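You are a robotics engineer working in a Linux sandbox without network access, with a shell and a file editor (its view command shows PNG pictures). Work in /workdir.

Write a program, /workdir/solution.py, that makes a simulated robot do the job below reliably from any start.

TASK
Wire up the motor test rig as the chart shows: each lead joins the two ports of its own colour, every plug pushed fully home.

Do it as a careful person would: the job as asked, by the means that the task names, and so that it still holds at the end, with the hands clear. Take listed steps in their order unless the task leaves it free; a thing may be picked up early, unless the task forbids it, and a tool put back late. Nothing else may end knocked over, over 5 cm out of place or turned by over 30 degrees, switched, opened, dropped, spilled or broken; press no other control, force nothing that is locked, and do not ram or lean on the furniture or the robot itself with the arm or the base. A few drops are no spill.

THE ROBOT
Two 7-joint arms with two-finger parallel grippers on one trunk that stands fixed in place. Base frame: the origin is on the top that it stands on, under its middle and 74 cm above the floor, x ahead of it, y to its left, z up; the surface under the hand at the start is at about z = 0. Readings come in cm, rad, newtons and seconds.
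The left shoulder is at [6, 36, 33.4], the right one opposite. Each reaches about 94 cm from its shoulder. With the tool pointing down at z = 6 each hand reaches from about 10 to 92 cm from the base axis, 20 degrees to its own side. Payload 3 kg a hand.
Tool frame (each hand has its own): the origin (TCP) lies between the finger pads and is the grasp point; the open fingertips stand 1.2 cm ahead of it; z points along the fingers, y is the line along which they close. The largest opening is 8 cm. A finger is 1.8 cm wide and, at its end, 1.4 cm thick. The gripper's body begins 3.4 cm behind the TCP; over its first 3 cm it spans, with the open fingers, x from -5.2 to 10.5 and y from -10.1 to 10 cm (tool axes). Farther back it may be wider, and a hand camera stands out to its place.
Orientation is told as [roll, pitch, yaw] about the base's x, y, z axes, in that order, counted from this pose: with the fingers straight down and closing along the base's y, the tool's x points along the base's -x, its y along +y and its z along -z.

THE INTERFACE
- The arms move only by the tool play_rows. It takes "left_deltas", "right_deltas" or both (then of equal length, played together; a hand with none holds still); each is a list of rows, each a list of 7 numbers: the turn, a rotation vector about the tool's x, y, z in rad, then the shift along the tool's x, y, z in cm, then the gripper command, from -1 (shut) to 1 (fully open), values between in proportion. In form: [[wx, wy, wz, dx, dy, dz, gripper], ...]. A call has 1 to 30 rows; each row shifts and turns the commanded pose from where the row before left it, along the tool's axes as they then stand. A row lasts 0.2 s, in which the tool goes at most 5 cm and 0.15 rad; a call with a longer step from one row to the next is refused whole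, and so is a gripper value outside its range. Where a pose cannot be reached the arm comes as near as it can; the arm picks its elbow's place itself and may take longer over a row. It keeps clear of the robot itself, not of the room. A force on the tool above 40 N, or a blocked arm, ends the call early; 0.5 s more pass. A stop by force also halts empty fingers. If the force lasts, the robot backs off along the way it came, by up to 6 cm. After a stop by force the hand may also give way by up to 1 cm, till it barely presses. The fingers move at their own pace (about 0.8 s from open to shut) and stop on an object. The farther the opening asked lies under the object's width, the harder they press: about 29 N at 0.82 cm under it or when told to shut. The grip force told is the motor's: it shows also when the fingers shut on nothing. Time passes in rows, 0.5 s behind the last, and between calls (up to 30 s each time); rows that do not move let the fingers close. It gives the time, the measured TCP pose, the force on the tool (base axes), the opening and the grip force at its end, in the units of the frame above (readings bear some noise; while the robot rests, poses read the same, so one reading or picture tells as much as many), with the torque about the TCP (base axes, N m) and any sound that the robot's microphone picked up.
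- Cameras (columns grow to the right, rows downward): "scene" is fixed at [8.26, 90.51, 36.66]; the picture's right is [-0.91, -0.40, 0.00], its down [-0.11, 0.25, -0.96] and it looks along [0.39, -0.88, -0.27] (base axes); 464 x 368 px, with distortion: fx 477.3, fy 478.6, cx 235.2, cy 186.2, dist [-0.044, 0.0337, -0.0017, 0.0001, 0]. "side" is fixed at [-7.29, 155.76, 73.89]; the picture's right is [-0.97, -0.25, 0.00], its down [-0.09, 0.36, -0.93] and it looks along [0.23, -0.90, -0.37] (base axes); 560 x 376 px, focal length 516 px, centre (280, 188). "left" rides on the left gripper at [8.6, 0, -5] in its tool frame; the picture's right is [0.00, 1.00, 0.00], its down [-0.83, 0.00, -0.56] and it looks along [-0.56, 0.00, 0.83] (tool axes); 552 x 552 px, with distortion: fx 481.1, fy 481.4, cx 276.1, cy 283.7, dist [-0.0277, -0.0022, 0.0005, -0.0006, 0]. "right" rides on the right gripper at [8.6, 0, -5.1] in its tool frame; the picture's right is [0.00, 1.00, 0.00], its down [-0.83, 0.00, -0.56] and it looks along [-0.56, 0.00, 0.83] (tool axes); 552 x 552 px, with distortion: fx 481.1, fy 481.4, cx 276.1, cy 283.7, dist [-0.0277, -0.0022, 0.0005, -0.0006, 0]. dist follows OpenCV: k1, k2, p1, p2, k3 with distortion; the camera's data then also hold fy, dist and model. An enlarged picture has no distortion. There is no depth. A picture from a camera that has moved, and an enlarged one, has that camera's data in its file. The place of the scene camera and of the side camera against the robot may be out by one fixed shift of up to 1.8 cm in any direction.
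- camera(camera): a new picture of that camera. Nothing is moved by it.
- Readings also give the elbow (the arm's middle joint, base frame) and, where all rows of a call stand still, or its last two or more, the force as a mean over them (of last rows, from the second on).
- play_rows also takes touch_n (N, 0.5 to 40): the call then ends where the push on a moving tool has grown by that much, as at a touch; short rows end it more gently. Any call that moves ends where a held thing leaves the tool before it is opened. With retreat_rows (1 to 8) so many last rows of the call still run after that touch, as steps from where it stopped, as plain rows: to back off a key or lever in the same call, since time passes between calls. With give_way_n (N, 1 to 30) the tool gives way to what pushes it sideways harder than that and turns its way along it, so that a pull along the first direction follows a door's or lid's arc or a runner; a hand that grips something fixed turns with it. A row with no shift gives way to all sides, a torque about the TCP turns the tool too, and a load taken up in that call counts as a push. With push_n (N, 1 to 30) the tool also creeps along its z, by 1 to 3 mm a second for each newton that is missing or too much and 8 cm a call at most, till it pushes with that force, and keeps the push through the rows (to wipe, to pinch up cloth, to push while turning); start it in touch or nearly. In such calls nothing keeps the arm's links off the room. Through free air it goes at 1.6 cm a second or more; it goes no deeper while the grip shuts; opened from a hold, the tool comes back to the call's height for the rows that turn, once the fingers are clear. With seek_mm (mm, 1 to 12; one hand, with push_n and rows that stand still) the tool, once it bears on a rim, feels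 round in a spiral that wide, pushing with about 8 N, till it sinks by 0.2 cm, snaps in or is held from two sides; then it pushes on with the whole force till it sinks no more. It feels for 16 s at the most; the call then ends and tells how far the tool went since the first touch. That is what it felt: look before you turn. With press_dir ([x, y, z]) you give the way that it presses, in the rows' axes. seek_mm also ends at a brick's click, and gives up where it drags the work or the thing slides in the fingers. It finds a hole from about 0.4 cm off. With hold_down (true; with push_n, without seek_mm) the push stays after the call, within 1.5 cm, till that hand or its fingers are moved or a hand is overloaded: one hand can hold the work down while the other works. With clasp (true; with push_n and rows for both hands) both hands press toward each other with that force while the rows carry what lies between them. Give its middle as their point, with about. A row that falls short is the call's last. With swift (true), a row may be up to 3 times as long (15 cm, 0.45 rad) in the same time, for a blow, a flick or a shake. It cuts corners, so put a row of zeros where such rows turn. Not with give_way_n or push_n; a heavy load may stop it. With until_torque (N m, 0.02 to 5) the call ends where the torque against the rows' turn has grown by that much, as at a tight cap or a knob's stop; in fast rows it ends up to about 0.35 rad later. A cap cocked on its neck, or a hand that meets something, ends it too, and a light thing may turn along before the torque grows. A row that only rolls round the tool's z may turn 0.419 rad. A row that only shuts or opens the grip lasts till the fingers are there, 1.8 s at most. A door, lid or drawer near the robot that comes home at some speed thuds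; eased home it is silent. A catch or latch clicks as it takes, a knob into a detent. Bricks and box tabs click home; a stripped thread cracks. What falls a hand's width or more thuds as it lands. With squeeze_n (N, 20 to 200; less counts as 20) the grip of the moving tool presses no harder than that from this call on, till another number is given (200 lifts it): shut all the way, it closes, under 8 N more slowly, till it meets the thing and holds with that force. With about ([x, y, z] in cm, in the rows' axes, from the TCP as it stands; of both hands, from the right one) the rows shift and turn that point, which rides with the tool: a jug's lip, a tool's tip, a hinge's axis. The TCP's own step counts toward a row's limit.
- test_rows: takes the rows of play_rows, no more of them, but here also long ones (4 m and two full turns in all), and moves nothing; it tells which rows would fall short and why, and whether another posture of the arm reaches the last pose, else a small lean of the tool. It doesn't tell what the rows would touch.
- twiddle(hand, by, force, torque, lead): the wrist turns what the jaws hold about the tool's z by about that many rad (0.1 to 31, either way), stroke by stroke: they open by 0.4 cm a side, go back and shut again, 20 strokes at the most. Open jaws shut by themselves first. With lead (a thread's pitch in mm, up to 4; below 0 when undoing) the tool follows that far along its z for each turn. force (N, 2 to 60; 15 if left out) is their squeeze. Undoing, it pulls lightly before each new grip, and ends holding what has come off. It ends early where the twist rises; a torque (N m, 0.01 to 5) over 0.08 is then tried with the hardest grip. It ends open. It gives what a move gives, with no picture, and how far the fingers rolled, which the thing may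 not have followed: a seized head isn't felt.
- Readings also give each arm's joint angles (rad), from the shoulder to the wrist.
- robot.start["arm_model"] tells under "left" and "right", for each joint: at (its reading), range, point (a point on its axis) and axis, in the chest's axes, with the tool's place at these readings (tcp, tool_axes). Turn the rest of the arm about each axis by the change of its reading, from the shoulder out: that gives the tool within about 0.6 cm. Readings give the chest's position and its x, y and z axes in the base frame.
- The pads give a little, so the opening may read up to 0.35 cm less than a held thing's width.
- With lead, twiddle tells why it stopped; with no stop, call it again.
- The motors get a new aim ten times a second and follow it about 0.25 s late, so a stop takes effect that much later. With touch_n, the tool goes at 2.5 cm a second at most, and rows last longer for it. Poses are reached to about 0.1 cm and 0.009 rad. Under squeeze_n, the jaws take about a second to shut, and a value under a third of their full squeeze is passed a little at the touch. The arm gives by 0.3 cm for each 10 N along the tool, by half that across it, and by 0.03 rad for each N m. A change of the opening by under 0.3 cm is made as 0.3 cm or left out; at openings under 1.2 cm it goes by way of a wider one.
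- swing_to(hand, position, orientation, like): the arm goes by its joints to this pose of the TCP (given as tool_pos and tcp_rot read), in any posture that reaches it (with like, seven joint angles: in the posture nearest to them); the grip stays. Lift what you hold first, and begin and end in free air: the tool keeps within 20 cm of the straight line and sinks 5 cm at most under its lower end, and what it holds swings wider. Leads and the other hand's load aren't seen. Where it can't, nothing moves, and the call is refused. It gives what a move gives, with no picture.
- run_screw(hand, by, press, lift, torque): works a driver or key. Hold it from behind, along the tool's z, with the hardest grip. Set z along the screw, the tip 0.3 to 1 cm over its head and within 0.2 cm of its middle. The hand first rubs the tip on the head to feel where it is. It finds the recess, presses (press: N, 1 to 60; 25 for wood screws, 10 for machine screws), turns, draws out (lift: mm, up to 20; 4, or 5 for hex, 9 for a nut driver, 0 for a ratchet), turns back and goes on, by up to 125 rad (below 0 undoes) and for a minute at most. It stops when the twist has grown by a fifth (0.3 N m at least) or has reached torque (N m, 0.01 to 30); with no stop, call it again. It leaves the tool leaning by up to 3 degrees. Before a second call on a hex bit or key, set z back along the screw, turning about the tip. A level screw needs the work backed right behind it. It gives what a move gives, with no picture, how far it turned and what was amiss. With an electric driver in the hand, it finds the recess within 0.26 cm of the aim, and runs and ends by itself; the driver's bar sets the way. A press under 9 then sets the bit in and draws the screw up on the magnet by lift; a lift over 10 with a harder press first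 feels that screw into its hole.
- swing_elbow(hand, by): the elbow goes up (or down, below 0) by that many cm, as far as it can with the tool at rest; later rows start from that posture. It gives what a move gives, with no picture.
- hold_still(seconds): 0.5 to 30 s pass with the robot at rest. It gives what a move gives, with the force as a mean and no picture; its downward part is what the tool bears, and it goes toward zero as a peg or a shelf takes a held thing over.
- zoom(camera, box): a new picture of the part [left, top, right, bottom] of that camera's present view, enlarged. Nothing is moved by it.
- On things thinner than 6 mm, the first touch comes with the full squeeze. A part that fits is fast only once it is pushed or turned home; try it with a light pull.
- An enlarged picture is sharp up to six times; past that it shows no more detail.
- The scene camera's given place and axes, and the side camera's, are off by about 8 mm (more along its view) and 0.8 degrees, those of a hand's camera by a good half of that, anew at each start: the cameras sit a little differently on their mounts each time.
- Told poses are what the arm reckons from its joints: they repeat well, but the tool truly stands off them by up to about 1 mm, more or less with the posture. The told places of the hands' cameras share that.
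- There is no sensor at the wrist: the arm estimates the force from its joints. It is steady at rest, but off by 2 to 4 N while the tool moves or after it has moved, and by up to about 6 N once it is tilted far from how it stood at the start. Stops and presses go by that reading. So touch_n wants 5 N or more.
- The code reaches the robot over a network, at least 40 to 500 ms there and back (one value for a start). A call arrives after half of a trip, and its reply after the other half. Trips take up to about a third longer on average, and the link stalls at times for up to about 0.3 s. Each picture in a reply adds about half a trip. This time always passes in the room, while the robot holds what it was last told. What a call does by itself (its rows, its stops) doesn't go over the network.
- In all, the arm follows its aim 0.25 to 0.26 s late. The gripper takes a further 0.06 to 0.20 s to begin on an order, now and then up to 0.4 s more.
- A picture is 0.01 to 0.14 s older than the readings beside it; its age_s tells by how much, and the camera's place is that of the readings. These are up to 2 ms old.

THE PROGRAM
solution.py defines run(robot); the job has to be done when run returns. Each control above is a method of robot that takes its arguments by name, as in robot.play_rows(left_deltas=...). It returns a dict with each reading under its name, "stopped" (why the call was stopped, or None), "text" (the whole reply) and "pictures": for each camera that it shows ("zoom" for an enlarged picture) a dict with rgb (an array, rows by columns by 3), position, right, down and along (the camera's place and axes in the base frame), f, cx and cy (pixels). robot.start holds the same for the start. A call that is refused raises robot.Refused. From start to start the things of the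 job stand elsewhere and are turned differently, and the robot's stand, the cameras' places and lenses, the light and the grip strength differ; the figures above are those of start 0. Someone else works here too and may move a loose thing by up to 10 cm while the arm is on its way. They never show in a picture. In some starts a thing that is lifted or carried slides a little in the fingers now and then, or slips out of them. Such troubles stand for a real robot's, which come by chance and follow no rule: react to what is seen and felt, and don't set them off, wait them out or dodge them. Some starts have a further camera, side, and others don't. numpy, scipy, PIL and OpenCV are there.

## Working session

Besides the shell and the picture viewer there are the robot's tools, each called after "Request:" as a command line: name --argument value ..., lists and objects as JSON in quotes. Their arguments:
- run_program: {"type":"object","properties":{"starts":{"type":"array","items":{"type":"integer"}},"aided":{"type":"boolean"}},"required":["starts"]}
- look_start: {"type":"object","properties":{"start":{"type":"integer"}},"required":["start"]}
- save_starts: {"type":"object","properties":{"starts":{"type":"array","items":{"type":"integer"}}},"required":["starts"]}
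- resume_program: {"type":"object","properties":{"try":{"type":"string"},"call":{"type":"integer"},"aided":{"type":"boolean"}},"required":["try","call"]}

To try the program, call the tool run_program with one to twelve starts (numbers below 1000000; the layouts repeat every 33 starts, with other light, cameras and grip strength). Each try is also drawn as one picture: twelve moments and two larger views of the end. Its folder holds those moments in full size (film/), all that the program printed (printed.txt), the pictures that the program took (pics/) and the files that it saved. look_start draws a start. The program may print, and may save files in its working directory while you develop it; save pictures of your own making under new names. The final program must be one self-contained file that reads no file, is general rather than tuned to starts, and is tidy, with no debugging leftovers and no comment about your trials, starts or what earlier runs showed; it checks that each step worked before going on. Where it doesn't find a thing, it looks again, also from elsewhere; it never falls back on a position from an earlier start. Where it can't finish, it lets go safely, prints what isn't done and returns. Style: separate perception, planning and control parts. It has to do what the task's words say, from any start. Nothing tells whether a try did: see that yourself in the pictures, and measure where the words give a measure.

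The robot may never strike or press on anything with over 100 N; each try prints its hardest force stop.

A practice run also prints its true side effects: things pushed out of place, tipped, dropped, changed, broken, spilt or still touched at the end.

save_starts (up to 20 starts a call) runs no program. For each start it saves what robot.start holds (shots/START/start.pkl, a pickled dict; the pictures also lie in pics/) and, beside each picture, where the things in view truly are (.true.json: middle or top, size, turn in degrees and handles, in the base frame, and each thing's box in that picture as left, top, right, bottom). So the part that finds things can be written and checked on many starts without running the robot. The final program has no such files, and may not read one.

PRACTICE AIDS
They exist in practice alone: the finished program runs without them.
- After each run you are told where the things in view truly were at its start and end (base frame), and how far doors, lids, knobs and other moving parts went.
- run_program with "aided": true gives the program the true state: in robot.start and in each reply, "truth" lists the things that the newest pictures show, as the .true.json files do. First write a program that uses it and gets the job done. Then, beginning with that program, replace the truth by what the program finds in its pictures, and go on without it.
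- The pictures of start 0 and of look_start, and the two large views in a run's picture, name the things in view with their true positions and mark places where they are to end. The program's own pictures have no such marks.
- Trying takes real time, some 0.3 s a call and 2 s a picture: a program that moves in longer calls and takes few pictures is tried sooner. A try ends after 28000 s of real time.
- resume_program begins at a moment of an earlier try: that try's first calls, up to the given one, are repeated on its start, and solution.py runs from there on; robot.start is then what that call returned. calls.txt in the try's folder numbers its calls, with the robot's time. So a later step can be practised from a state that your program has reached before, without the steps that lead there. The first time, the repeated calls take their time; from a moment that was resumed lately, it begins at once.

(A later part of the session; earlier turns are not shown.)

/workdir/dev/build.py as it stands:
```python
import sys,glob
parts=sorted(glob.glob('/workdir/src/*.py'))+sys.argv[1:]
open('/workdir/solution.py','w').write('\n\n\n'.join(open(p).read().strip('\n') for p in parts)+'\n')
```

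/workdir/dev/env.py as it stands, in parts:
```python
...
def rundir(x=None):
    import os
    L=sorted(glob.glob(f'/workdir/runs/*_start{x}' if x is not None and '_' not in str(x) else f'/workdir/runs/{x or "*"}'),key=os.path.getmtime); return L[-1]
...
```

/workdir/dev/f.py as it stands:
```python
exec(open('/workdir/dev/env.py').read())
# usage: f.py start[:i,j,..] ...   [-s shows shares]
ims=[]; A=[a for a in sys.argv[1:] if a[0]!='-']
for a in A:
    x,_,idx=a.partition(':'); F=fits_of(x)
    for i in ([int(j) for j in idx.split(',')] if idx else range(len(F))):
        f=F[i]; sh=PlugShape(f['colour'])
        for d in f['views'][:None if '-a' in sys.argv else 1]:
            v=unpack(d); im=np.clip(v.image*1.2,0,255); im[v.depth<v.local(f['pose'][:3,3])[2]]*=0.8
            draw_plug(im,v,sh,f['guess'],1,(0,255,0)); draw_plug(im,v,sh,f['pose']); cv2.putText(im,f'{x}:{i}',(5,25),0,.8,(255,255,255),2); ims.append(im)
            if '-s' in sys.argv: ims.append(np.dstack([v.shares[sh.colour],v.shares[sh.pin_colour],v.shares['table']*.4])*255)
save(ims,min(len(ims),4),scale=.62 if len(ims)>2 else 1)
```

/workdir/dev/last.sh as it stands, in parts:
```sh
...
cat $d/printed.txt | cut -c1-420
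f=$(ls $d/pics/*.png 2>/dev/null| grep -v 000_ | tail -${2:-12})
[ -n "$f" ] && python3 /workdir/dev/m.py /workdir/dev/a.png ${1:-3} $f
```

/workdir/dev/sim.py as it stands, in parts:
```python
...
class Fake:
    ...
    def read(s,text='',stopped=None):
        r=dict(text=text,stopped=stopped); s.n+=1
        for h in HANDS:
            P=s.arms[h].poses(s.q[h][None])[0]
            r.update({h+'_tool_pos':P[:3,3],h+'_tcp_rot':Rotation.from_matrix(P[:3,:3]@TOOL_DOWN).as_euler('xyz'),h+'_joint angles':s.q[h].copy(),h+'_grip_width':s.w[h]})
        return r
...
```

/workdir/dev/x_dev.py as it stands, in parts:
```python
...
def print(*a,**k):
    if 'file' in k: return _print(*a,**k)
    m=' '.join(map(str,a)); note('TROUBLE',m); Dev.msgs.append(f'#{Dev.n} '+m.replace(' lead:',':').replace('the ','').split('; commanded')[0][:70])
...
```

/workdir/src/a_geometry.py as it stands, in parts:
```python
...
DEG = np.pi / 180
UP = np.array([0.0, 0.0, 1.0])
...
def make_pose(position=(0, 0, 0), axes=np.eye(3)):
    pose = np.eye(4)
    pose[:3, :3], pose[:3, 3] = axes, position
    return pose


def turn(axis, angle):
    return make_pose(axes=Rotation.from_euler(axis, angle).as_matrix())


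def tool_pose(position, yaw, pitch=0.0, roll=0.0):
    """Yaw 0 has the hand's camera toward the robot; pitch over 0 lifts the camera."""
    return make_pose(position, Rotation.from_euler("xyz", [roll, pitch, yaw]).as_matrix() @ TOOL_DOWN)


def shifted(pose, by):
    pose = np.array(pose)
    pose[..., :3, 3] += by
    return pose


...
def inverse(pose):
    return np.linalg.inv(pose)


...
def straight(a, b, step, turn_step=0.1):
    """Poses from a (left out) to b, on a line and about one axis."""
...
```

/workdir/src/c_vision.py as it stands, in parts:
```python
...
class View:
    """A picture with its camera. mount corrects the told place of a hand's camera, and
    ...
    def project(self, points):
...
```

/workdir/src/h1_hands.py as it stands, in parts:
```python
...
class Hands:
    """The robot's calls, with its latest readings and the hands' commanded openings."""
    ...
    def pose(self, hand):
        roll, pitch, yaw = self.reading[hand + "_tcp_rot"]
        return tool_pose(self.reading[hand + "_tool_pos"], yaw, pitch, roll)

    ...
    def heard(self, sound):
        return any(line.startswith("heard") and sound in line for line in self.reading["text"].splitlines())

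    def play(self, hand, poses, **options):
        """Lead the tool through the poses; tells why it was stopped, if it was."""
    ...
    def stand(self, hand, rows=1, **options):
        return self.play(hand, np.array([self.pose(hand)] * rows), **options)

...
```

```bash
cd /workdir && cat > dev/x_e1.py <<'EOF'
def run(robot):
    H=Hands(robot); h='left'; H.opening[h]=0
    def P(dx,dy,tw,z):
        T=tool_pose((26.88+dx,3.33+dy,z),-19*DEG); A=make_pose((-.4,0,0))
        return T@A@turn('z',-tw*DEG)@inverse(A)
    def F(): return H.reading[h+'_ft_force'][2]
    def probe(dx,dy,tw):
        H.play(h,straight(H.pose(h),shifted(H.pose(h),(6.1-H.pose(h)[2,3])*UP),0.5))
        H.play(h,straight(H.pose(h),P(dx,dy,tw,6.0),1.0))
        s=H.play(h,straight(H.pose(h),P(dx,dy,tw,5.5),0.25))
        p=H.pose(h)[:3,3]-P(0,0,tw,0)[:3,3]
        print(f'({tw}):{p[0]:.2f},{p[1]:.2f},z{p[2]:.2f},F{F():.0f}',end=' ')
    probe(0,0,0)
    for d in (.08,-.08,.16,-.16,-.25): probe(d,0,0)
    print()
    for d in (.08,-.08,.16,-.16,.25,-.25): probe(0,d,0)
    print()
    for t in (7,-7,14,-14,21,-21): probe(0,0,t)
    print(); probe(0,0,0)
    im=robot.zoom(camera=h,box=[176,300,376,500])['pictures']['zoom']['rgb']
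EOF
python3 dev/build.py dev/x_e1.py
```

```text
(no output)
```

Request:
resume_program --try "036_start1" --call 483

```text
start 1: the program ran to its end; ended at 934 s after 58 calls; force stops 0; side effects: white lead b is still touched; white lead is still touched; picture: runs/039_start1/film.png
truly, at the start (base frame, cm): red lead middle [42.9, 31.4, 0.3]; red plug middle [40.0, 24.0, 0.6], turned 177.0 degrees; red plug middle [44.4, 23.6, 0.6], turned 177.0 degrees; black lead middle [33.9, 35.1, 0.3]; black plug middle [31.3, 27.6, 0.6], turned 178.0 degrees; black plug middle [35.7, 27.4, 0.6], turned 179.0 degrees; blue lead middle [46.0, -26.4, 0.3]; blue plug middle [40.6, -20.5, 0.6], turned -151.0 degrees; blue plug middle [44.6, -18.6, 0.6], turned -152.0 degrees; yellow lead middle [34.2, -24.7, 0.3]; yellow plug middle [31.9, -17.0, 0.6], turned -178.0 degrees; yellow plug middle [36.3, -17.0, 0.6], turned -178.0 degrees; orange lead middle [13.0, -16.0, 0.3]; orange plug middle [14.7, -8.3, 0.6], turned 153.0 degrees; orange plug middle [18.6, -10.4, 0.6], turned 153.0 degrees; white lead middle [10.3, 18.0, 0.3]
truly, at the end (base frame, cm): red lead middle [42.9, 31.4, 0.3]; red plug middle [40.0, 24.0, 0.6], turned 177.0 degrees; red plug middle [44.4, 23.6, 0.6], turned 177.0 degrees; black lead middle [33.9, 35.1, 0.3]; black plug middle [31.3, 27.6, 0.6], turned 178.0 degrees; black plug middle [35.7, 27.4, 0.6], turned 179.0 degrees; blue lead middle [38.7, -26.1, 0.9]; blue plug middle [30.0, -20.1, 0.6], turned 70.0 degrees; blue plug middle [34.1, -32.0, 0.9], turned 76.0 degrees; yellow lead middle [37.4, -4.7, 9.6]; yellow plug middle [37.7, 0.3, 3.7], turned 154.0 degrees; yellow plug middle [37.7, -5.6,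 3.7], turned 60.0 degrees; orange lead middle [34.9, -0.8, 5.6]; orange plug middle [34.9, 0.3, 4.0], turned 1.0 degrees; orange plug middle [34.9, -5.6, 3.7], turned 91.0 degrees; white lead middle [26.3, 10.8, 4.8]
(0):0.06,0.03,z5.80,F13 (0):0.09,-0.06,z5.59,F3 (0):-0.07,-0.06,z5.74,F10 (0):0.18,-0.04,z5.57,F6 (0):-0.15,-0.06,z5.73,F10 (0):-0.24,-0.03,z5.74,F11 
(0):0.00,0.04,z5.71,F11 (0):-0.05,-0.06,z5.73,F7 (0):0.06,0.17,z5.70,F8 (0):0.06,-0.19,z5.72,F9 (0):0.06,0.21,z5.72,F8 (0):0.07,-0.23,z5.70,F7 
(7):0.00,-0.04,z5.70,F7 (-7):0.00,0.01,z5.69,F10 (14):0.04,-0.00,z5.69,F7 (-14):-0.01,0.00,z5.68,F9 (21):0.01,-0.06,z5.67,F10 (-21):-0.03,-0.03,z5.70,F6 
(0):-0.01,-0.02,z5.68,F9
```

```bash
cd /workdir && cat > dev/x_e1.py <<'EOF'
def run(robot):
    H=Hands(robot); h='left'; H.opening[h]=0
    def P(dx,dy,tw,z):
        T=tool_pose((26.99+dx,3.28+dy,z),-19*DEG); A=make_pose((-.4,0,0))
        return T@A@turn('z',-tw*DEG)@inverse(A)
    def F(): return H.reading[h+'_ft_force'][2]
    def probe(dx,dy,tw,mm):
        H.play(h,straight(H.pose(h),shifted(H.pose(h),(6.1-H.pose(h)[2,3])*UP),0.5))
        H.play(h,straight(H.pose(h),P(dx,dy,tw,6.0),1.0)); t=H.reading['t']
        s=H.stand(h,2,push_n=7,seek_mm=mm)
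        p=H.pose(h)[:3,3]-P(0,0,tw,0)[:3,3]
        print(f'({dx},{dy},{tw},{mm}):{p[0]:.2f},{p[1]:.2f},z{p[2]:.2f},yaw{H.reading[h+"_tcp_rot"][2]/DEG+19:.0f},F{F():.0f},t{H.reading["t"]-t:.0f}',H.heard('snap'))
    for t in (0,8,-8,16,-16,24,-24): probe(0,0,t,2)
    for d in ((.2,0),(-.2,0),(0,.2),(0,-.2)): probe(*d,0,3)
    print(H.reading['text'][:900])
EOF
python3 dev/build.py dev/x_e1.py
```

```text
(no output)
```

Request:
resume_program --try "036_start1" --call 483

```text
start 1: the program ran to its end; ended at 1023 s after 33 calls; force stops 0; side effects: white lead b is still touched; white lead is still touched; picture: runs/040_start1/film.png
truly, at the start (base frame, cm): red lead middle [42.9, 31.4, 0.3]; red plug middle [40.0, 24.0, 0.6], turned 177.0 degrees; red plug middle [44.4, 23.6, 0.6], turned 177.0 degrees; black lead middle [33.9, 35.1, 0.3]; black plug middle [31.3, 27.6, 0.6], turned 178.0 degrees; black plug middle [35.7, 27.4, 0.6], turned 179.0 degrees; blue lead middle [46.0, -26.4, 0.3]; blue plug middle [40.6, -20.5, 0.6], turned -151.0 degrees; blue plug middle [44.6, -18.6, 0.6], turned -152.0 degrees; yellow lead middle [34.2, -24.7, 0.3]; yellow plug middle [31.9, -17.0, 0.6], turned -178.0 degrees; yellow plug middle [36.3, -17.0, 0.6], turned -178.0 degrees; orange lead middle [13.0, -16.0, 0.3]; orange plug middle [14.7, -8.3, 0.6], turned 153.0 degrees; orange plug middle [18.6, -10.4, 0.6], turned 153.0 degrees; white lead middle [10.3, 18.0, 0.3]
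truly, at the end (base frame, cm): red lead middle [42.9, 31.4, 0.3]; red plug middle [40.0, 24.0, 0.6], turned 177.0 degrees; red plug middle [44.4, 23.6, 0.6], turned 177.0 degrees; black lead middle [33.9, 35.1, 0.3]; black plug middle [31.3, 27.6, 0.6], turned 178.0 degrees; black plug middle [35.7, 27.4, 0.6], turned 179.0 degrees; blue lead middle [38.7, -26.1, 0.9]; blue plug middle [30.0, -20.1, 0.6], turned 70.0 degrees; blue plug middle [34.1, -32.0, 0.9], turned 76.0 degrees; yellow lead middle [37.4, -4.7, 9.6]; yellow plug middle [37.7, 0.3, 3.7], turned 154.0 degrees; yellow plug middle [37.7, -5.6, 3.7], turned 60.0 degrees; orange lead middle [34.9, -0.8, 5.6]; orange plug middle [34.9, 0.3, 4.0], turned 1.0 degrees; orange plug middle [34.9, -5.6, 3.7], turned 91.0 degrees; white lead middle [25.6, 9.9, 4.6]
(0,0,0,2):0.13,0.19,z5.31,yaw-2,F1,t8 False
(0,0,8,2):0.06,0.10,z5.34,yaw7,F7,t18 False
(0,0,-8,2):-0.08,0.01,z4.95,yaw-6,F5,t18 False
(0,0,16,2):-0.02,0.21,z5.14,yaw17,F7,t18 False
(0,0,-16,2):-0.18,0.32,z5.10,yaw-16,F2,t6 False
(0,0,24,2):0.00,0.05,z5.09,yaw24,F3,t6 False
(0,0,-24,2):-0.06,-0.06,z5.01,yaw-23,F2,t7 False
(0.2,0,0,3):-0.02,0.02,z4.93,yaw0,F1,t6 False
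(-0.2,0,0,3):-0.28,0.29,z4.75,yaw-1,F4,t10 False
(0,0.2,0,3):-0.38,0.31,z4.69,yaw-2,F3,t12 False
(0,-0.2,0,3):-0.72,-0.78,z4.84,yaw0,F8,t14 False
t: 1023.1
left_tool_pos: [26.27, 2.5, 4.84]
left_tcp_rot: [-0.004, -0.002, -0.331]
left_ft_force: [2.7, 1.1, 8.0]
left_mean force: [-0.86, 2.11, 7.24]
left_moment: [-0.28, 0.23, -0.21]
left_grip_width: 1.07
left_grasp_force: 24.7
left_joint angles: [1.379, 0.264, -0.264, 2.712, 0.393, 0.185, 0.405]
left_elbow: [11.09, 20.81, 61.8]
right_tool_pos: [37.04, -36.99, 44.06]
right_tcp_rot: [0.002, -0.002, 1.573]
right_ft_force: [1.8, 0.3, -0.4]
right_mean force: [1.73, 0.29, -0.42]
right_moment: [-0.06, -0.07, 0.0]
right_grip_width: 3.04
right_grasp_force: 0.0
right_joint angles: [-0.017, -0.798, -0.01, 2.494, -0.007, 1.447, -1.597]
right_elbow: [-10.81, -35.81, 61.39]
left joints allow a turn about the tool's z of: [5.236, -2.269]
the left tool went since the first touch: [-0.75, -0.51, -0.13]
chest position: [-0.0, 0.0, 33.39]
chest axes: [[1.0, 0.0, 0.0001], [0.0, 1.0, 0.0], [-0.0001, 0.0,
```

```bash
cd /workdir && for s in 0 1 3; do grep -m1 -B7 'would not swing' runs/036_start$s/log.txt | cut -c1-170; echo; done; echo ==== reach; for s in 2 3; do grep -B3 'lead: .*out of reach' runs/036_start$s/log.txt | cut -c1-150 | head -24; done
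```

```text
   #515 swing_to REFUSED it found no way there; nothing moved
   #516 t908 swin r [26.63 15.26 10.72] [   4    4 -164] w 3.45 F [ 2. -0. -1.]   
   #517 swing_to REFUSED it found no way there; nothing moved
   #518 t909 swin r [22.02 17.26  8.49] [   2    2 -158] w 3.45 F [ 3. -2. -1.]   
   #519 swing_to REFUSED it found no way there; nothing moved
   #520 t910 swin r [19.7  18.13  7.47] [   1    1 -155] w 3.45 F [ 3. -0. -0.]   
   #521 swing_to REFUSED it found no way there; nothing moved
TROUBLE black lead: the right arm would not swing (it found no way there; nothing moved)

   #499 swing_to REFUSED it found no way there; nothing moved
   #500 t910 swin l [25.05 16.04  6.59] [ -6 -11 -43] w 3.48 F [0. 0. 1.]   
   #501 swing_to REFUSED it found no way there; nothing moved
   #502 t911 swin l [22.62 18.62  6.34] [ -3  -6 -47] w 3.48 F [ 1.  0. -0.]   
   #503 swing_to REFUSED it found no way there; nothing moved
   #504 t912 swin l [21.38 19.98  6.25] [ -1  -3 -49] w 3.48 F [-1.  1.  0.]   
   #505 swing_to REFUSED it found no way there; nothing moved
TROUBLE white lead: the left arm would not swing (it found no way there; nothing moved)

   #717 swing_to REFUSED it found no way there; nothing moved
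   #718 t1502 swin l [40.95  8.82 27.2 ] [  -4    8 -155] w 3.51 F [2. 1. 1.]   
   #719 swing_to REFUSED it found no way there; nothing moved
   #720 t1504 swin l [29.05 -4.76 16.72] [ -5   5 170] w 3.51 F [2. 2. 1.]   
   #721 swing_to REFUSED it found no way there; nothing moved
   #722 t1505 swin l [19.88 -9.   11.51] [ -3   2 152] w 3.51 F [2. 2. 2.]   
   #723 swing_to REFUSED it found no way there; nothing moved
TROUBLE red lead: the left arm would not swing (it found no way there; nothing moved)

==== reach
   #149 t287 swin l [34.93 -5.69 10.04] [  0   0 -90] w 2.72 F [ 0. -1. -1.]   
   #150 t288 play l [35.03 -5.7   7.5 ] [  0   0 -90] w 1.75 F [-3. -2.  5.]   
   #151 t291 play l [35.11 -5.85  5.81] [  0   0 -90] w 1.73 F [-1. -0. 22.]   
TROUBLE orange lead: the left hand did not get there (out of reach)
--
   #513 t1013 play r [27.42  3.47  6.04] [  0  -3 -43] w 1.05 F [-1.  0.  2.]   
   #514 t1031 play r [28.21  3.88  4.22] [  0  -6 -43] w 1.04 F [-1.  5. 18.] {'push_n': 30, 'seek_mm': 4}  
   #515 t1033 play r [28.12  3.47  7.05] [ -1  -6 -44] w 1.04 F [0. 1. 2.]   
TROUBLE white lead: the right hand did not get there (out of reach)
--
   fit 68 white [21.73 -3.94  0.62] slope 1 moved [ 0.02 -0.01 -0.04] [0.01 0.02] fits [0.61 0.84] | err [-5.67 -7.24 -2.78] 1
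   #576 t1156 play l [21.35 -2.55  2.32] [  0   1 -75] w 1.96 F [-3. -0.  0.]   
   #577 t1157 play l [21.42 -2.72  2.17] [  0   0 -74] w 1.96 F [-3.  5. 19.]   
TROUBLE white lead: the left hand did not get there (out of reach)
   fit 41 blue [ 41.69 -20.16   0.57] slope -3 moved [ 0.03 -0.01 -0.15] [-0.05 -0.01] fits [0.67 0.9 ] | err [-0.11  0.04 -0.13] 80
   #370 t759 play l [ 42.77 -18.95   2.51] [   1   -8 -132] w 2.02 F [0. 1. 2.]   
   #371 t760 play l [ 42.9  -19.18   2.23] [   1   -8 -131] w 1.96 F [ 0.  6. 19.]   
TROUBLE blue lead: the left hand did not get there (out of reach)
--
   fit 44 blue [ 43.7  -21.62   0.55] slope 1 moved [-0.    0.    0.02] [ 0.01 -0.  ] fits [0.81 0.9 ] | err [ 0.    0.08 -0.05] 90
   #385 t787 play l [ 44.22 -20.56   2.35] [   0    1 -116] w 2.02 F [ 1. -0.  2.]   
   #386 t789 play l [ 44.39 -20.66   2.3 ] [   0    1 -116] w 2.05 F [-0.  6. 20.]   
TROUBLE blue lead: the left hand did not get there (out of reach)
--
   fit 47 blue [ 41.62 -19.95   0.57] slope -2 moved [ 0.03 -0.   -0.11] [-0.04  0.  ] fits [0.72 0.9 ] | err [-0.08  0.05 -0.13] 82
   #400 t814 play l [ 42.41 -18.96   2.41] [   0   -2 -132] w 2.02 F [1. 1. 1.]   
   #401 t816 play l [ 42.67 -19.17   2.29] [   1   -3 -131] w 1.94 F [-1.  8. 19.]   
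TROUBLE blue lead: the left hand did not get there (out of reach)
--
   #437 t885 play l [27.29  3.42  5.81] [  0   0 -90] w 1.03 F [1. 1. 2.]   
   #438 t902 play l [27.16  2.44  5.27] [  1   1 -91] w 1.03 F [16. -1.  6.] {'push_n': 30, 'seek_mm': 4}  
   #439 t904 play l [26.63  2.54  8.45] [ -1   2 -91] w 1.03 F [2. 1. 0.]   
TROUBLE white lead: the left hand did not get there (out of reach)
```

```bash
cd /workdir && python3 dev/f.py 3:41,44 2:68 -a; grep -B6 'fit 41 ' runs/036_start3/log.txt | cut -c1-160; grep -A4 '#371 ' runs/036_start3/log.txt | cut -c1-160
```

```text
   #365 t751 swin r [ 36.96 -37.02  44.02] [ 0  0 90] w 7.96 F [-0. -2.  2.]   
   #366 t752 play l [37. 37. 44.] [  0   0 -90] w 3.51 F [0. 1. 0.]   
   #367 t755 swin l [41.59 -7.33 14.26] [   0    6 -123] w 3.51 F [0. 1. 2.]   
   #368 t757 swin l [ 42.7  -19.28   6.29] [   0    0 -130] w 3.51 F [1. 1. 2.]   
   #369 zoom {'camera': 'left', 'box': [143, 226, 388, 471]}
   fit 40 blue [ 41.8  -20.06   0.73] slope -8 moved [ 0.21 -0.17 -0.03] [-0.14  0.01] fits [0.83 0.88] | err [-0.    0.14  0.03] 80
   fit 41 blue [ 41.69 -20.16   0.57] slope -3 moved [ 0.03 -0.01 -0.15] [-0.05 -0.01] fits [0.67 0.9 ] | err [-0.11  0.04 -0.13] 80
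   #371 t760 play l [ 42.9  -19.18   2.23] [   1   -8 -131] w 1.96 F [ 0.  6. 19.]   
TROUBLE blue lead: the left hand did not get there (out of reach)
> recover cpu 44
> set_down left cpu 44
   #372 t762 play l [ 42.83 -18.85   3.56] [   0   -8 -131] w 2.02 F [1. 1. 1.]   
```

View /workdir/dev/a.png

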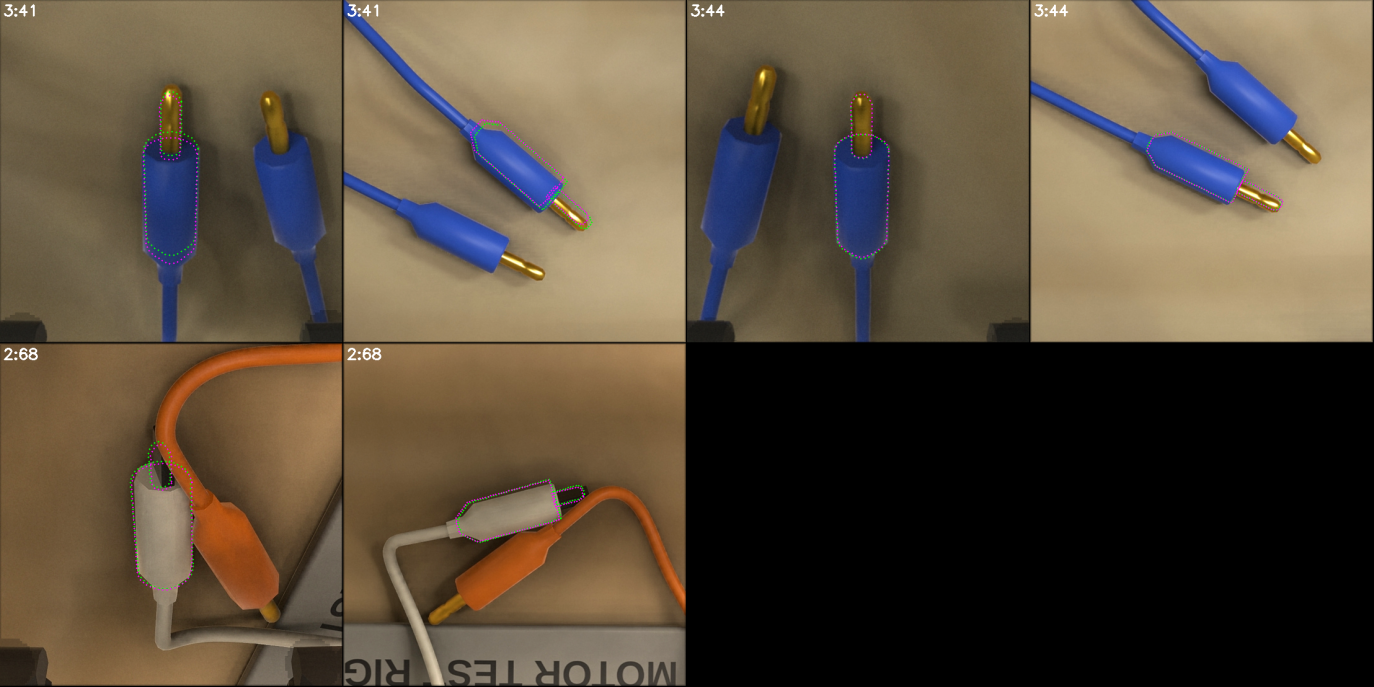

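```bash
cd /workdir && cat > dev/x_e2.py <<'EOF'
class Film:
    def __init__(s,robot,H,h,at):
        s.r,s.H,s.h,s.ims=robot,H,h,[]
        v=View(robot.camera(camera='scene')['pictures']['scene']); s.c=v.project(np.array(at,float))
    def shot(s,tag,own=True):
        c=s.c; b=[int(c[0]-45),int(c[1]-50),int(c[0]+45),int(c[1]+40)]
        L=[s.r.zoom(camera='scene',box=b)['pictures']['zoom']['rgb']]
        if own: L.append(s.r.zoom(camera=s.h,box=[116,190,436,510])['pictures']['zoom']['rgb'])
        im=np.vstack([cv2.resize(i,(340,340),interpolation=cv2.INTER_AREA) for i in L]); cv2.putText(im,str(tag),(4,20),0,.7,(255,255,0),2); s.ims.append(im)
    def save(s,cols=4):
        L=s.ims+[0*s.ims[0]]*(-len(s.ims)%cols)
        cv2.imwrite('exp.png',np.vstack([np.hstack(L[i:i+cols]) for i in range(0,len(L),cols)])[:,:,::-1])
EOF
cat dev/x_e2.py > dev/x_e3.py; cat >> dev/x_e3.py <<'EOF'
def run(robot):
    H=Hands(robot); h='right'; H.opening[h]=0
    F=Film(robot,H,h,(37,-3,6)); T=H.pose(h); T[:3,3]=(37.77,-5.64,7.0)
    def to(*d,step=1): H.play(h,straight(H.pose(h),shifted(T,d),step))
    F.shot('hover'); to(3.5,0,4); to(3.5,0,0); F.shot('beside'); to(0,0,0,step=.5); F.shot('in')
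    H.stand(h,2,push_n=30,seek_mm=4,press_dir=(-T[2,:3]).tolist()); print(H.pose(h)[:3,3],H.heard('snap')); F.shot('pushed')
    if H.heard('snap'):
        S=H.pose(h); A=make_pose((0,0,0))
        for a in (45,90,-60):
            s=H.play(h,straight(H.pose(h),S@turn('z',a*DEG),1,.15)); r=H.reading
            print(a,s,r[h+'_moment'],r[h+'_ft_force'],H.heard('pop')); F.shot(a)
    F.save()
EOF
python3 dev/build.py dev/x_e3.py
```

```text
(no output)
```

Request:
resume_program --try "036_start3" --call 164

```text
start 3: the program ran to its end; ended at 347 s after 22 calls; force stops 0; side effects: yellow lead a is still touched; yellow lead is still touched; orange lead is still touched; picture: runs/041_start3/film.png
truly, at the start (base frame, cm): red lead middle [41.1, 31.3, 0.3]; red plug middle [39.1, 23.6, 0.6], turned -176.0 degrees; red plug middle [43.5, 23.8, 0.6], turned -176.0 degrees; black lead middle [33.2, 30.3, 0.3]; black plug middle [31.4, 22.5, 0.6], turned -175.0 degrees; black plug middle [35.8, 22.8, 0.6], turned -174.0 degrees; blue lead middle [41.5, -28.4, 0.3]; blue plug middle [39.9, -20.6, 0.6], turned 178.0 degrees; blue plug middle [44.3, -20.9, 0.6], turned 177.0 degrees; yellow lead middle [33.5, -26.2, 0.3]; yellow plug middle [31.2, -18.6, 0.6], turned -177.0 degrees; yellow plug middle [35.6, -18.5, 0.6], turned -177.0 degrees; orange lead middle [20.8, -21.4, 0.3]; orange plug middle [21.1, -13.4, 0.6], turned 163.0 degrees; orange plug middle [25.3, -14.8, 0.6], turned 163.0 degrees; white lead middle [25.7, 34.6, 0.3]
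truly, at the end (base frame, cm): red lead middle [41.1, 31.3, 0.3]; red plug middle [39.1, 23.6, 0.6], turned -176.0 degrees; red plug middle [43.5, 23.8, 0.6], turned -176.0 degrees; black lead middle [33.2, 30.3, 0.3]; black plug middle [31.4, 22.5, 0.6], turned -175.0 degrees; black plug middle [35.8, 22.8, 0.6], turned -174.0 degrees; blue lead middle [41.5, -28.4, 0.3]; blue plug middle [39.9, -20.6, 0.6], turned 178.0 degrees; blue plug middle [44.3, -20.9, 0.6], turned 177.0 degrees; yellow lead middle [33.2, -7.3, 4.9]; yellow plug middle [37.8, -5.7, 3.8], turned 103.0 degrees; orange lead middle [36.7, -4.1, 5.9]; orange plug middle [34.9, -5.7, 3.7], turned -104.0 degrees; orange plug middle [34.9, 0.3, 3.7], turned 76.0 degrees; white lead middle [25.7, 34.6, 0.3]; white plug middle [20.9, 28.4, 0.6], turned -151.0 degrees
[37.79 -5.61  5.24] True
45 None [0.33, 0.02, 0.08] [-0.6, 1.7, 0.8] False
90 None [0.66, -0.23, 0.0] [-3.2, 3.9, 1.6] False
-60 None [0.33, -0.22, -0.06] [0.9, 3.0, 4.2] False
```

View /workdir/runs/041_start3/exp.png

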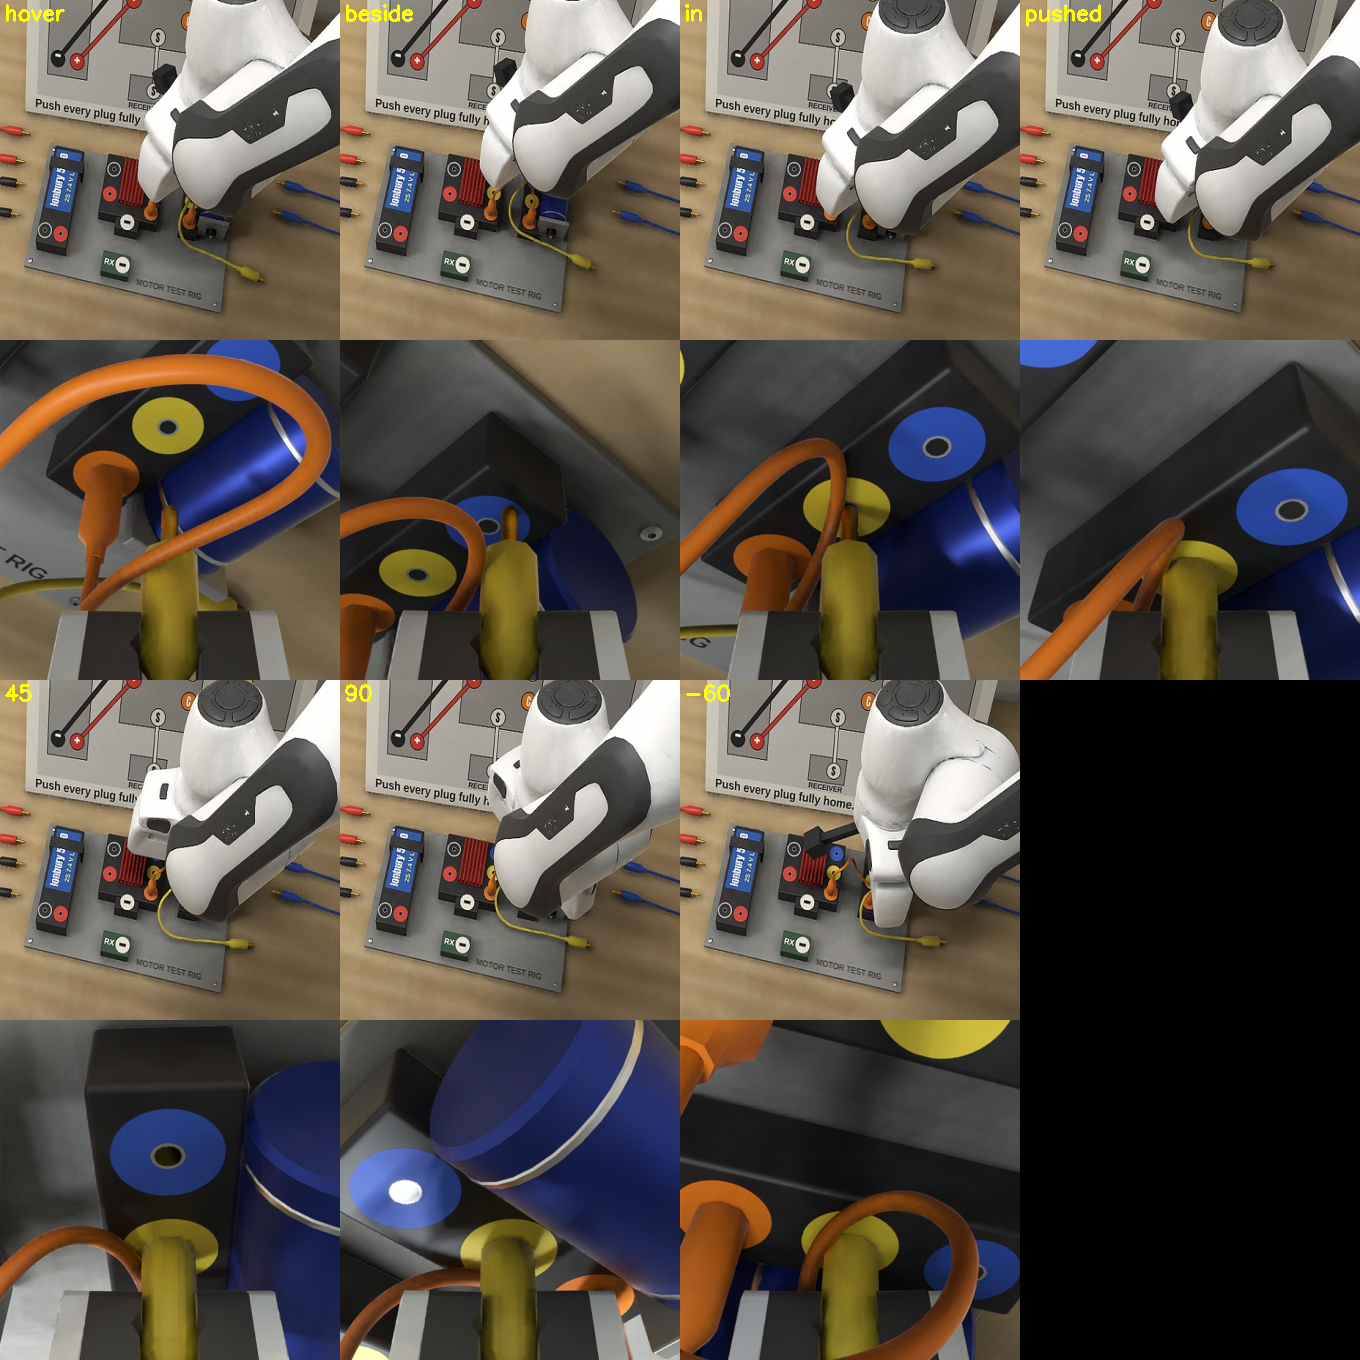

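```bash
cd /workdir && for s in 1 2 3; do grep -B5 'no way to the port' runs/036_start$s/log.txt | grep -v -e zoom -e '^> m' -e TROUBLE -e '^> plug' | cut -c1-150; done; echo; for s in 2 3; do grep -B3 'no plug can be' runs/036_start$s/log.txt | grep -e fit -e TROUBLE| cut -c1-150; done
```

```text
   fit 17 yellow [ 39.49 -19.61  25.41] slope -26 moved [ 0.03 -0.08 -0.25] [0.06 0.01] fits [0.85] | err [-0.01 -0.21  0.11] 65
> lay_down right yellow>1 . cpu 26
--
   fit 43 blue [ 41.79 -25.18  27.35] slope -22 moved [ 0.43  0.3  -0.39] [-0.05  0.  ] fits [0.65] | err [ 0.39  0.72 -0.05] 63
> lay_down left blue>0 . cpu 47
   fit 17 yellow [ 35.72 -18.11  26.83] slope -30 moved [-0.02 -0.03 -0.23] [0.   0.01] fits [0.78] | err [ 0.02 -0.21 -0.07] 63
> lay_down right yellow>1 . cpu 26
--
   fit 25 yellow [ 43.58 -23.52  27.46] slope -22 moved [-0.07 -0.07 -0.14] [0.03 0.01] fits [0.83] | err [-0.02 -0.02 -0.14] 68
> lay_down left yellow>1 . cpu 32
--
   fit 35 blue [ 34.06 -24.87  27.63] slope -22 moved [-0.22 -0.03 -0.15] [0. 0.] fits [0.56] | err [ 0.06 -0.17 -0.07] 66
> lay_down right blue>0 . cpu 40
   fit 38 blue [ 38.73 -17.76  26.41] slope -23 moved [ 0.11  0.1  -0.21] [-0.03  0.01] fits [0.51] | err [ 0.23 -0.16 -0.09] 71
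> lay_down right blue>0 . cpu 41

TROUBLE orange lead: no plug can be taken where it lies
TROUBLE orange lead: no plug can be taken where it lies
TROUBLE yellow lead: no plug can be taken where it lies
TROUBLE white lead: no plug can be taken where it lies
TROUBLE red lead: no plug can be taken where it lies
TROUBLE red lead: no plug can be taken where it lies
TROUBLE yellow lead: no plug can be taken where it lies
TROUBLE yellow lead: no plug can be taken where it lies
TROUBLE white lead: no plug can be taken where it lies
TROUBLE white lead: no plug can be taken where it lies
TROUBLE red lead: no plug can be taken where it lies
```

```bash
cd /workdir && cat dev/sim.py dev/sims.sh
```

```text
exec(open('/workdir/dev/env.py').read())
import io,contextlib,traceback,collections
class Fake:
    class Refused(Exception): pass
    def __init__(s,k):
        s.start=start(k); s.arms={h:Arm(s.start,h) for h in HANDS}; s.q={h:np.array(s.start[h+'_joint angles']) for h in HANDS}; s.w={h:8. for h in HANDS}; s.n=0
    def read(s,text='',stopped=None):
        r=dict(text=text,stopped=stopped); s.n+=1
        for h in HANDS:
            P=s.arms[h].poses(s.q[h][None])[0]
            r.update({h+'_tool_pos':P[:3,3],h+'_tcp_rot':Rotation.from_matrix(P[:3,:3]@TOOL_DOWN).as_euler('xyz'),h+'_joint angles':s.q[h].copy(),h+'_grip_width':s.w[h]})
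        return r
    def swing_to(s,hand,like,**k): s.q[hand]=np.array(like); return s.read()
    def play_rows(s,**k):
        h='left' if 'left_deltas' in k else 'right'; A=s.arms[h]; P=A.poses(s.q[h][None])[0]
        for r in k[h+'_deltas']:
            P=P@make_pose(r[3:6],Rotation.from_rotvec(r[:3]).as_matrix()); s.q[h]=np.clip(A.follow(s.q[h][None],P)[0][0],A.low,A.high); s.w[h]=max((r[6]+1)*4,1.05)
        return s.read('heard: snap' if 'seek_mm' in k else '')
class SimJob(Job):
    def __init__(s,k,seed=0):
        s.k=k; s.rng=np.random.default_rng(seed*100+k); Job.__init__(s,Fake(k)); s.eyes.close_view=lambda *a:None
        C=pickle.load(open(f'/workdir/dev/cache/{k}.pkl','rb')); s.room.rig=C['rig']; s.room.chart=C['chart']; s.rigs={h:C['rig'] for h in HANDS}
        s.floor.seen=C['seen']; s.floor.shares=C['shares']; s.true=C['sighted']
        for c in('black','white'): s.floor.shares[c]*=s.room.rig_distance(s.floor.points)>0.6
        outward=np.argsort(-length(PORT_PLACES-(0,3,0))); s.ports={c:[p for p in outward if PORTS[p][0]==c] for c in COLOURS}
        s.spots={c:PlugShape(c).centre(s.true[c][0][1]) for c in COLOURS}; s.log=[]
    def study_rig(s):
        for h in HANDS: s.hands.robot.q[h]=s.planner.rests[h]
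        s.hands.reading=s.hands.robot.read()
    def survey(s): pass
    def check_ports(s): s.hands.pops=0
    def look_for(s,e):
        spot=s.spots[e.shape.colour]; hand='left' if spot[1]>0 else 'right'; s.rest(other(hand)); s.hands.fingers(hand,8)
        if not s.look_at(hand,spot*(1,1,0),34): print('no look',spot)
        return hand,s.true[e.shape.colour]
    def measure_hold(s,*a): pass
    def scatter(s,shape,port,ang):
        foot=s.room.port(port)*(1,1,0)
        for _ in range(50):
            a=ang+s.rng.uniform(-35,35)*DEG; r=np.clip(s.rng.normal(11.5,2),6,16); m=foot+r*flat(a); sl=s.rng.uniform(0,33)*DEG*(s.rng.random()<.5)
            m[2]=s.room.floor_height(m)+.55+2.2*np.sin(sl); p=lying_poses(m,[a+s.rng.normal(0,.5)],shape,sl*SL)[0]@turn('z',s.rng.uniform(0,np.pi)*shape.keyed)
            if s.room.distance(shape.points(p,0.3,2,4)).min()>0.1: break
        s.true[shape.colour]=[(1,p)]; s.spots[shape.colour]=m
    def lay_down(s,hand,e,ways):
        w=Job.lay_down(s,hand,e,ways)
        if w is not None:
            d=s.spots[e.shape.colour]-s.room.port(e.port); ang=np.arctan2(d[1],d[0]); s.log.append((e.shape.colour,round(ang/DEG)%360)); s.scatter(e.shape,e.port,ang)
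        return w
    def set_down(s,hand):
        load=s.loads.get(hand); Job.set_down(s,hand)
        if load:
            c=load.shape.colour; m=s.spots[c]*(1,1,0); print('  set down',c,m[:2].round())
            if load.anchor is None:
                a=s.rng.uniform(0,6.3); s.true[c]=[(1,lying_poses(m+d*flat(a+1.57)+.55*UP,[a],load.shape)[0]) for d in(-2,2)]
            else:
                d=m-load.anchor; s.scatter(load.shape,[p for p in s.ports[c] if p in s.room.seated][0],np.arctan2(d[1],d[0]))
SL=1 if lying_poses(np.zeros(3),[0.],PlugShape('red'),.3)[0][2,2]<0 else -1
fit_plug=track_plug=lambda v,d,sh,g,*a:(g,[1,1])
locate_resting_plug=lambda v,sh,g,room:(g,[1,1])
with_blade_roll=lambda v,sh,p,l:p
def simulate(k,seed=0):
    t=time.process_time(); j=SimJob(k,seed); o=io.StringIO(); j.ROUNDS=1
    with contextlib.redirect_stdout(o):
        try: j.wire_up()
        except Exception: traceback.print_exc(file=o)
    return j,o.getvalue().splitlines(),time.process_time()-t
if __name__=='__main__' and sys.argv[0].endswith('sim.py'):
    for a in sys.argv[1:]:
        k,_,seed=a.partition(':'); j,L,t=simulate(int(k),int(seed or 0))
        print(a,len(j.room.seated),f'{t:.0f}s',' '.join(f'{c[:2]}{b}' for c,b in j.log),'|',' / '.join(l.replace(' lead','').replace('no plug can be taken where it lies','NG').replace('the hands cannot meet','MEET') for l in L),flush=True)
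#!/bin/bash
cd /workdir; export OMP_NUM_THREADS=1 OPENBLAS_NUM_THREADS=1
printf '%s\n' "$@" | xargs -P2 -n1 python3 dev/sim.py 2>&1 | sed -e 's/there is no way to the/NW/g; s/arm found no way back/NB/g; s/   set down/ sd/g; s/hand did not get there/NT/g; s/the //g' | cut -c1-420 | sort -n
```

```bash
cd /workdir && ls runs/036_start2/pics | head -5; cat > dev/n.py <<'EOF'
exec(open('/workdir/dev/env.py').read())
# n.py PATTERN starts: the last plain picture before each log line that matches
import re,os
ims=[]
for x in sys.argv[2:]:
    d=rundir(x); P=sorted(glob.glob(d+'/pics/*.png')); n=0; last=None; k=len([p for p in P if os.path.basename(p).startswith('000_')])-1
    for l in open(d+'/log.txt'):
        m=re.match(r'\s+#(\d+) (camera|zoom)',l)
        if m:
            k+=1
            if m[2]=='camera': last=(k,m[1])
        if re.search(sys.argv[1],l) and last:
            im=cv2.imread(P[last[0]])[:,:,::-1].copy(); cv2.putText(im,f'{x} #{last[1]} '+l.split()[1],(5,25),0,.8,(255,255,255),2); ims.append(im); last=None
save(ims[:12],4,scale=.62)
EOF
python3 dev/n.py 'no plug can' 036_start2 036_start3
```

```text
000_left.json
000_left.png
000_right.json
000_right.png
000_scene.json
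```

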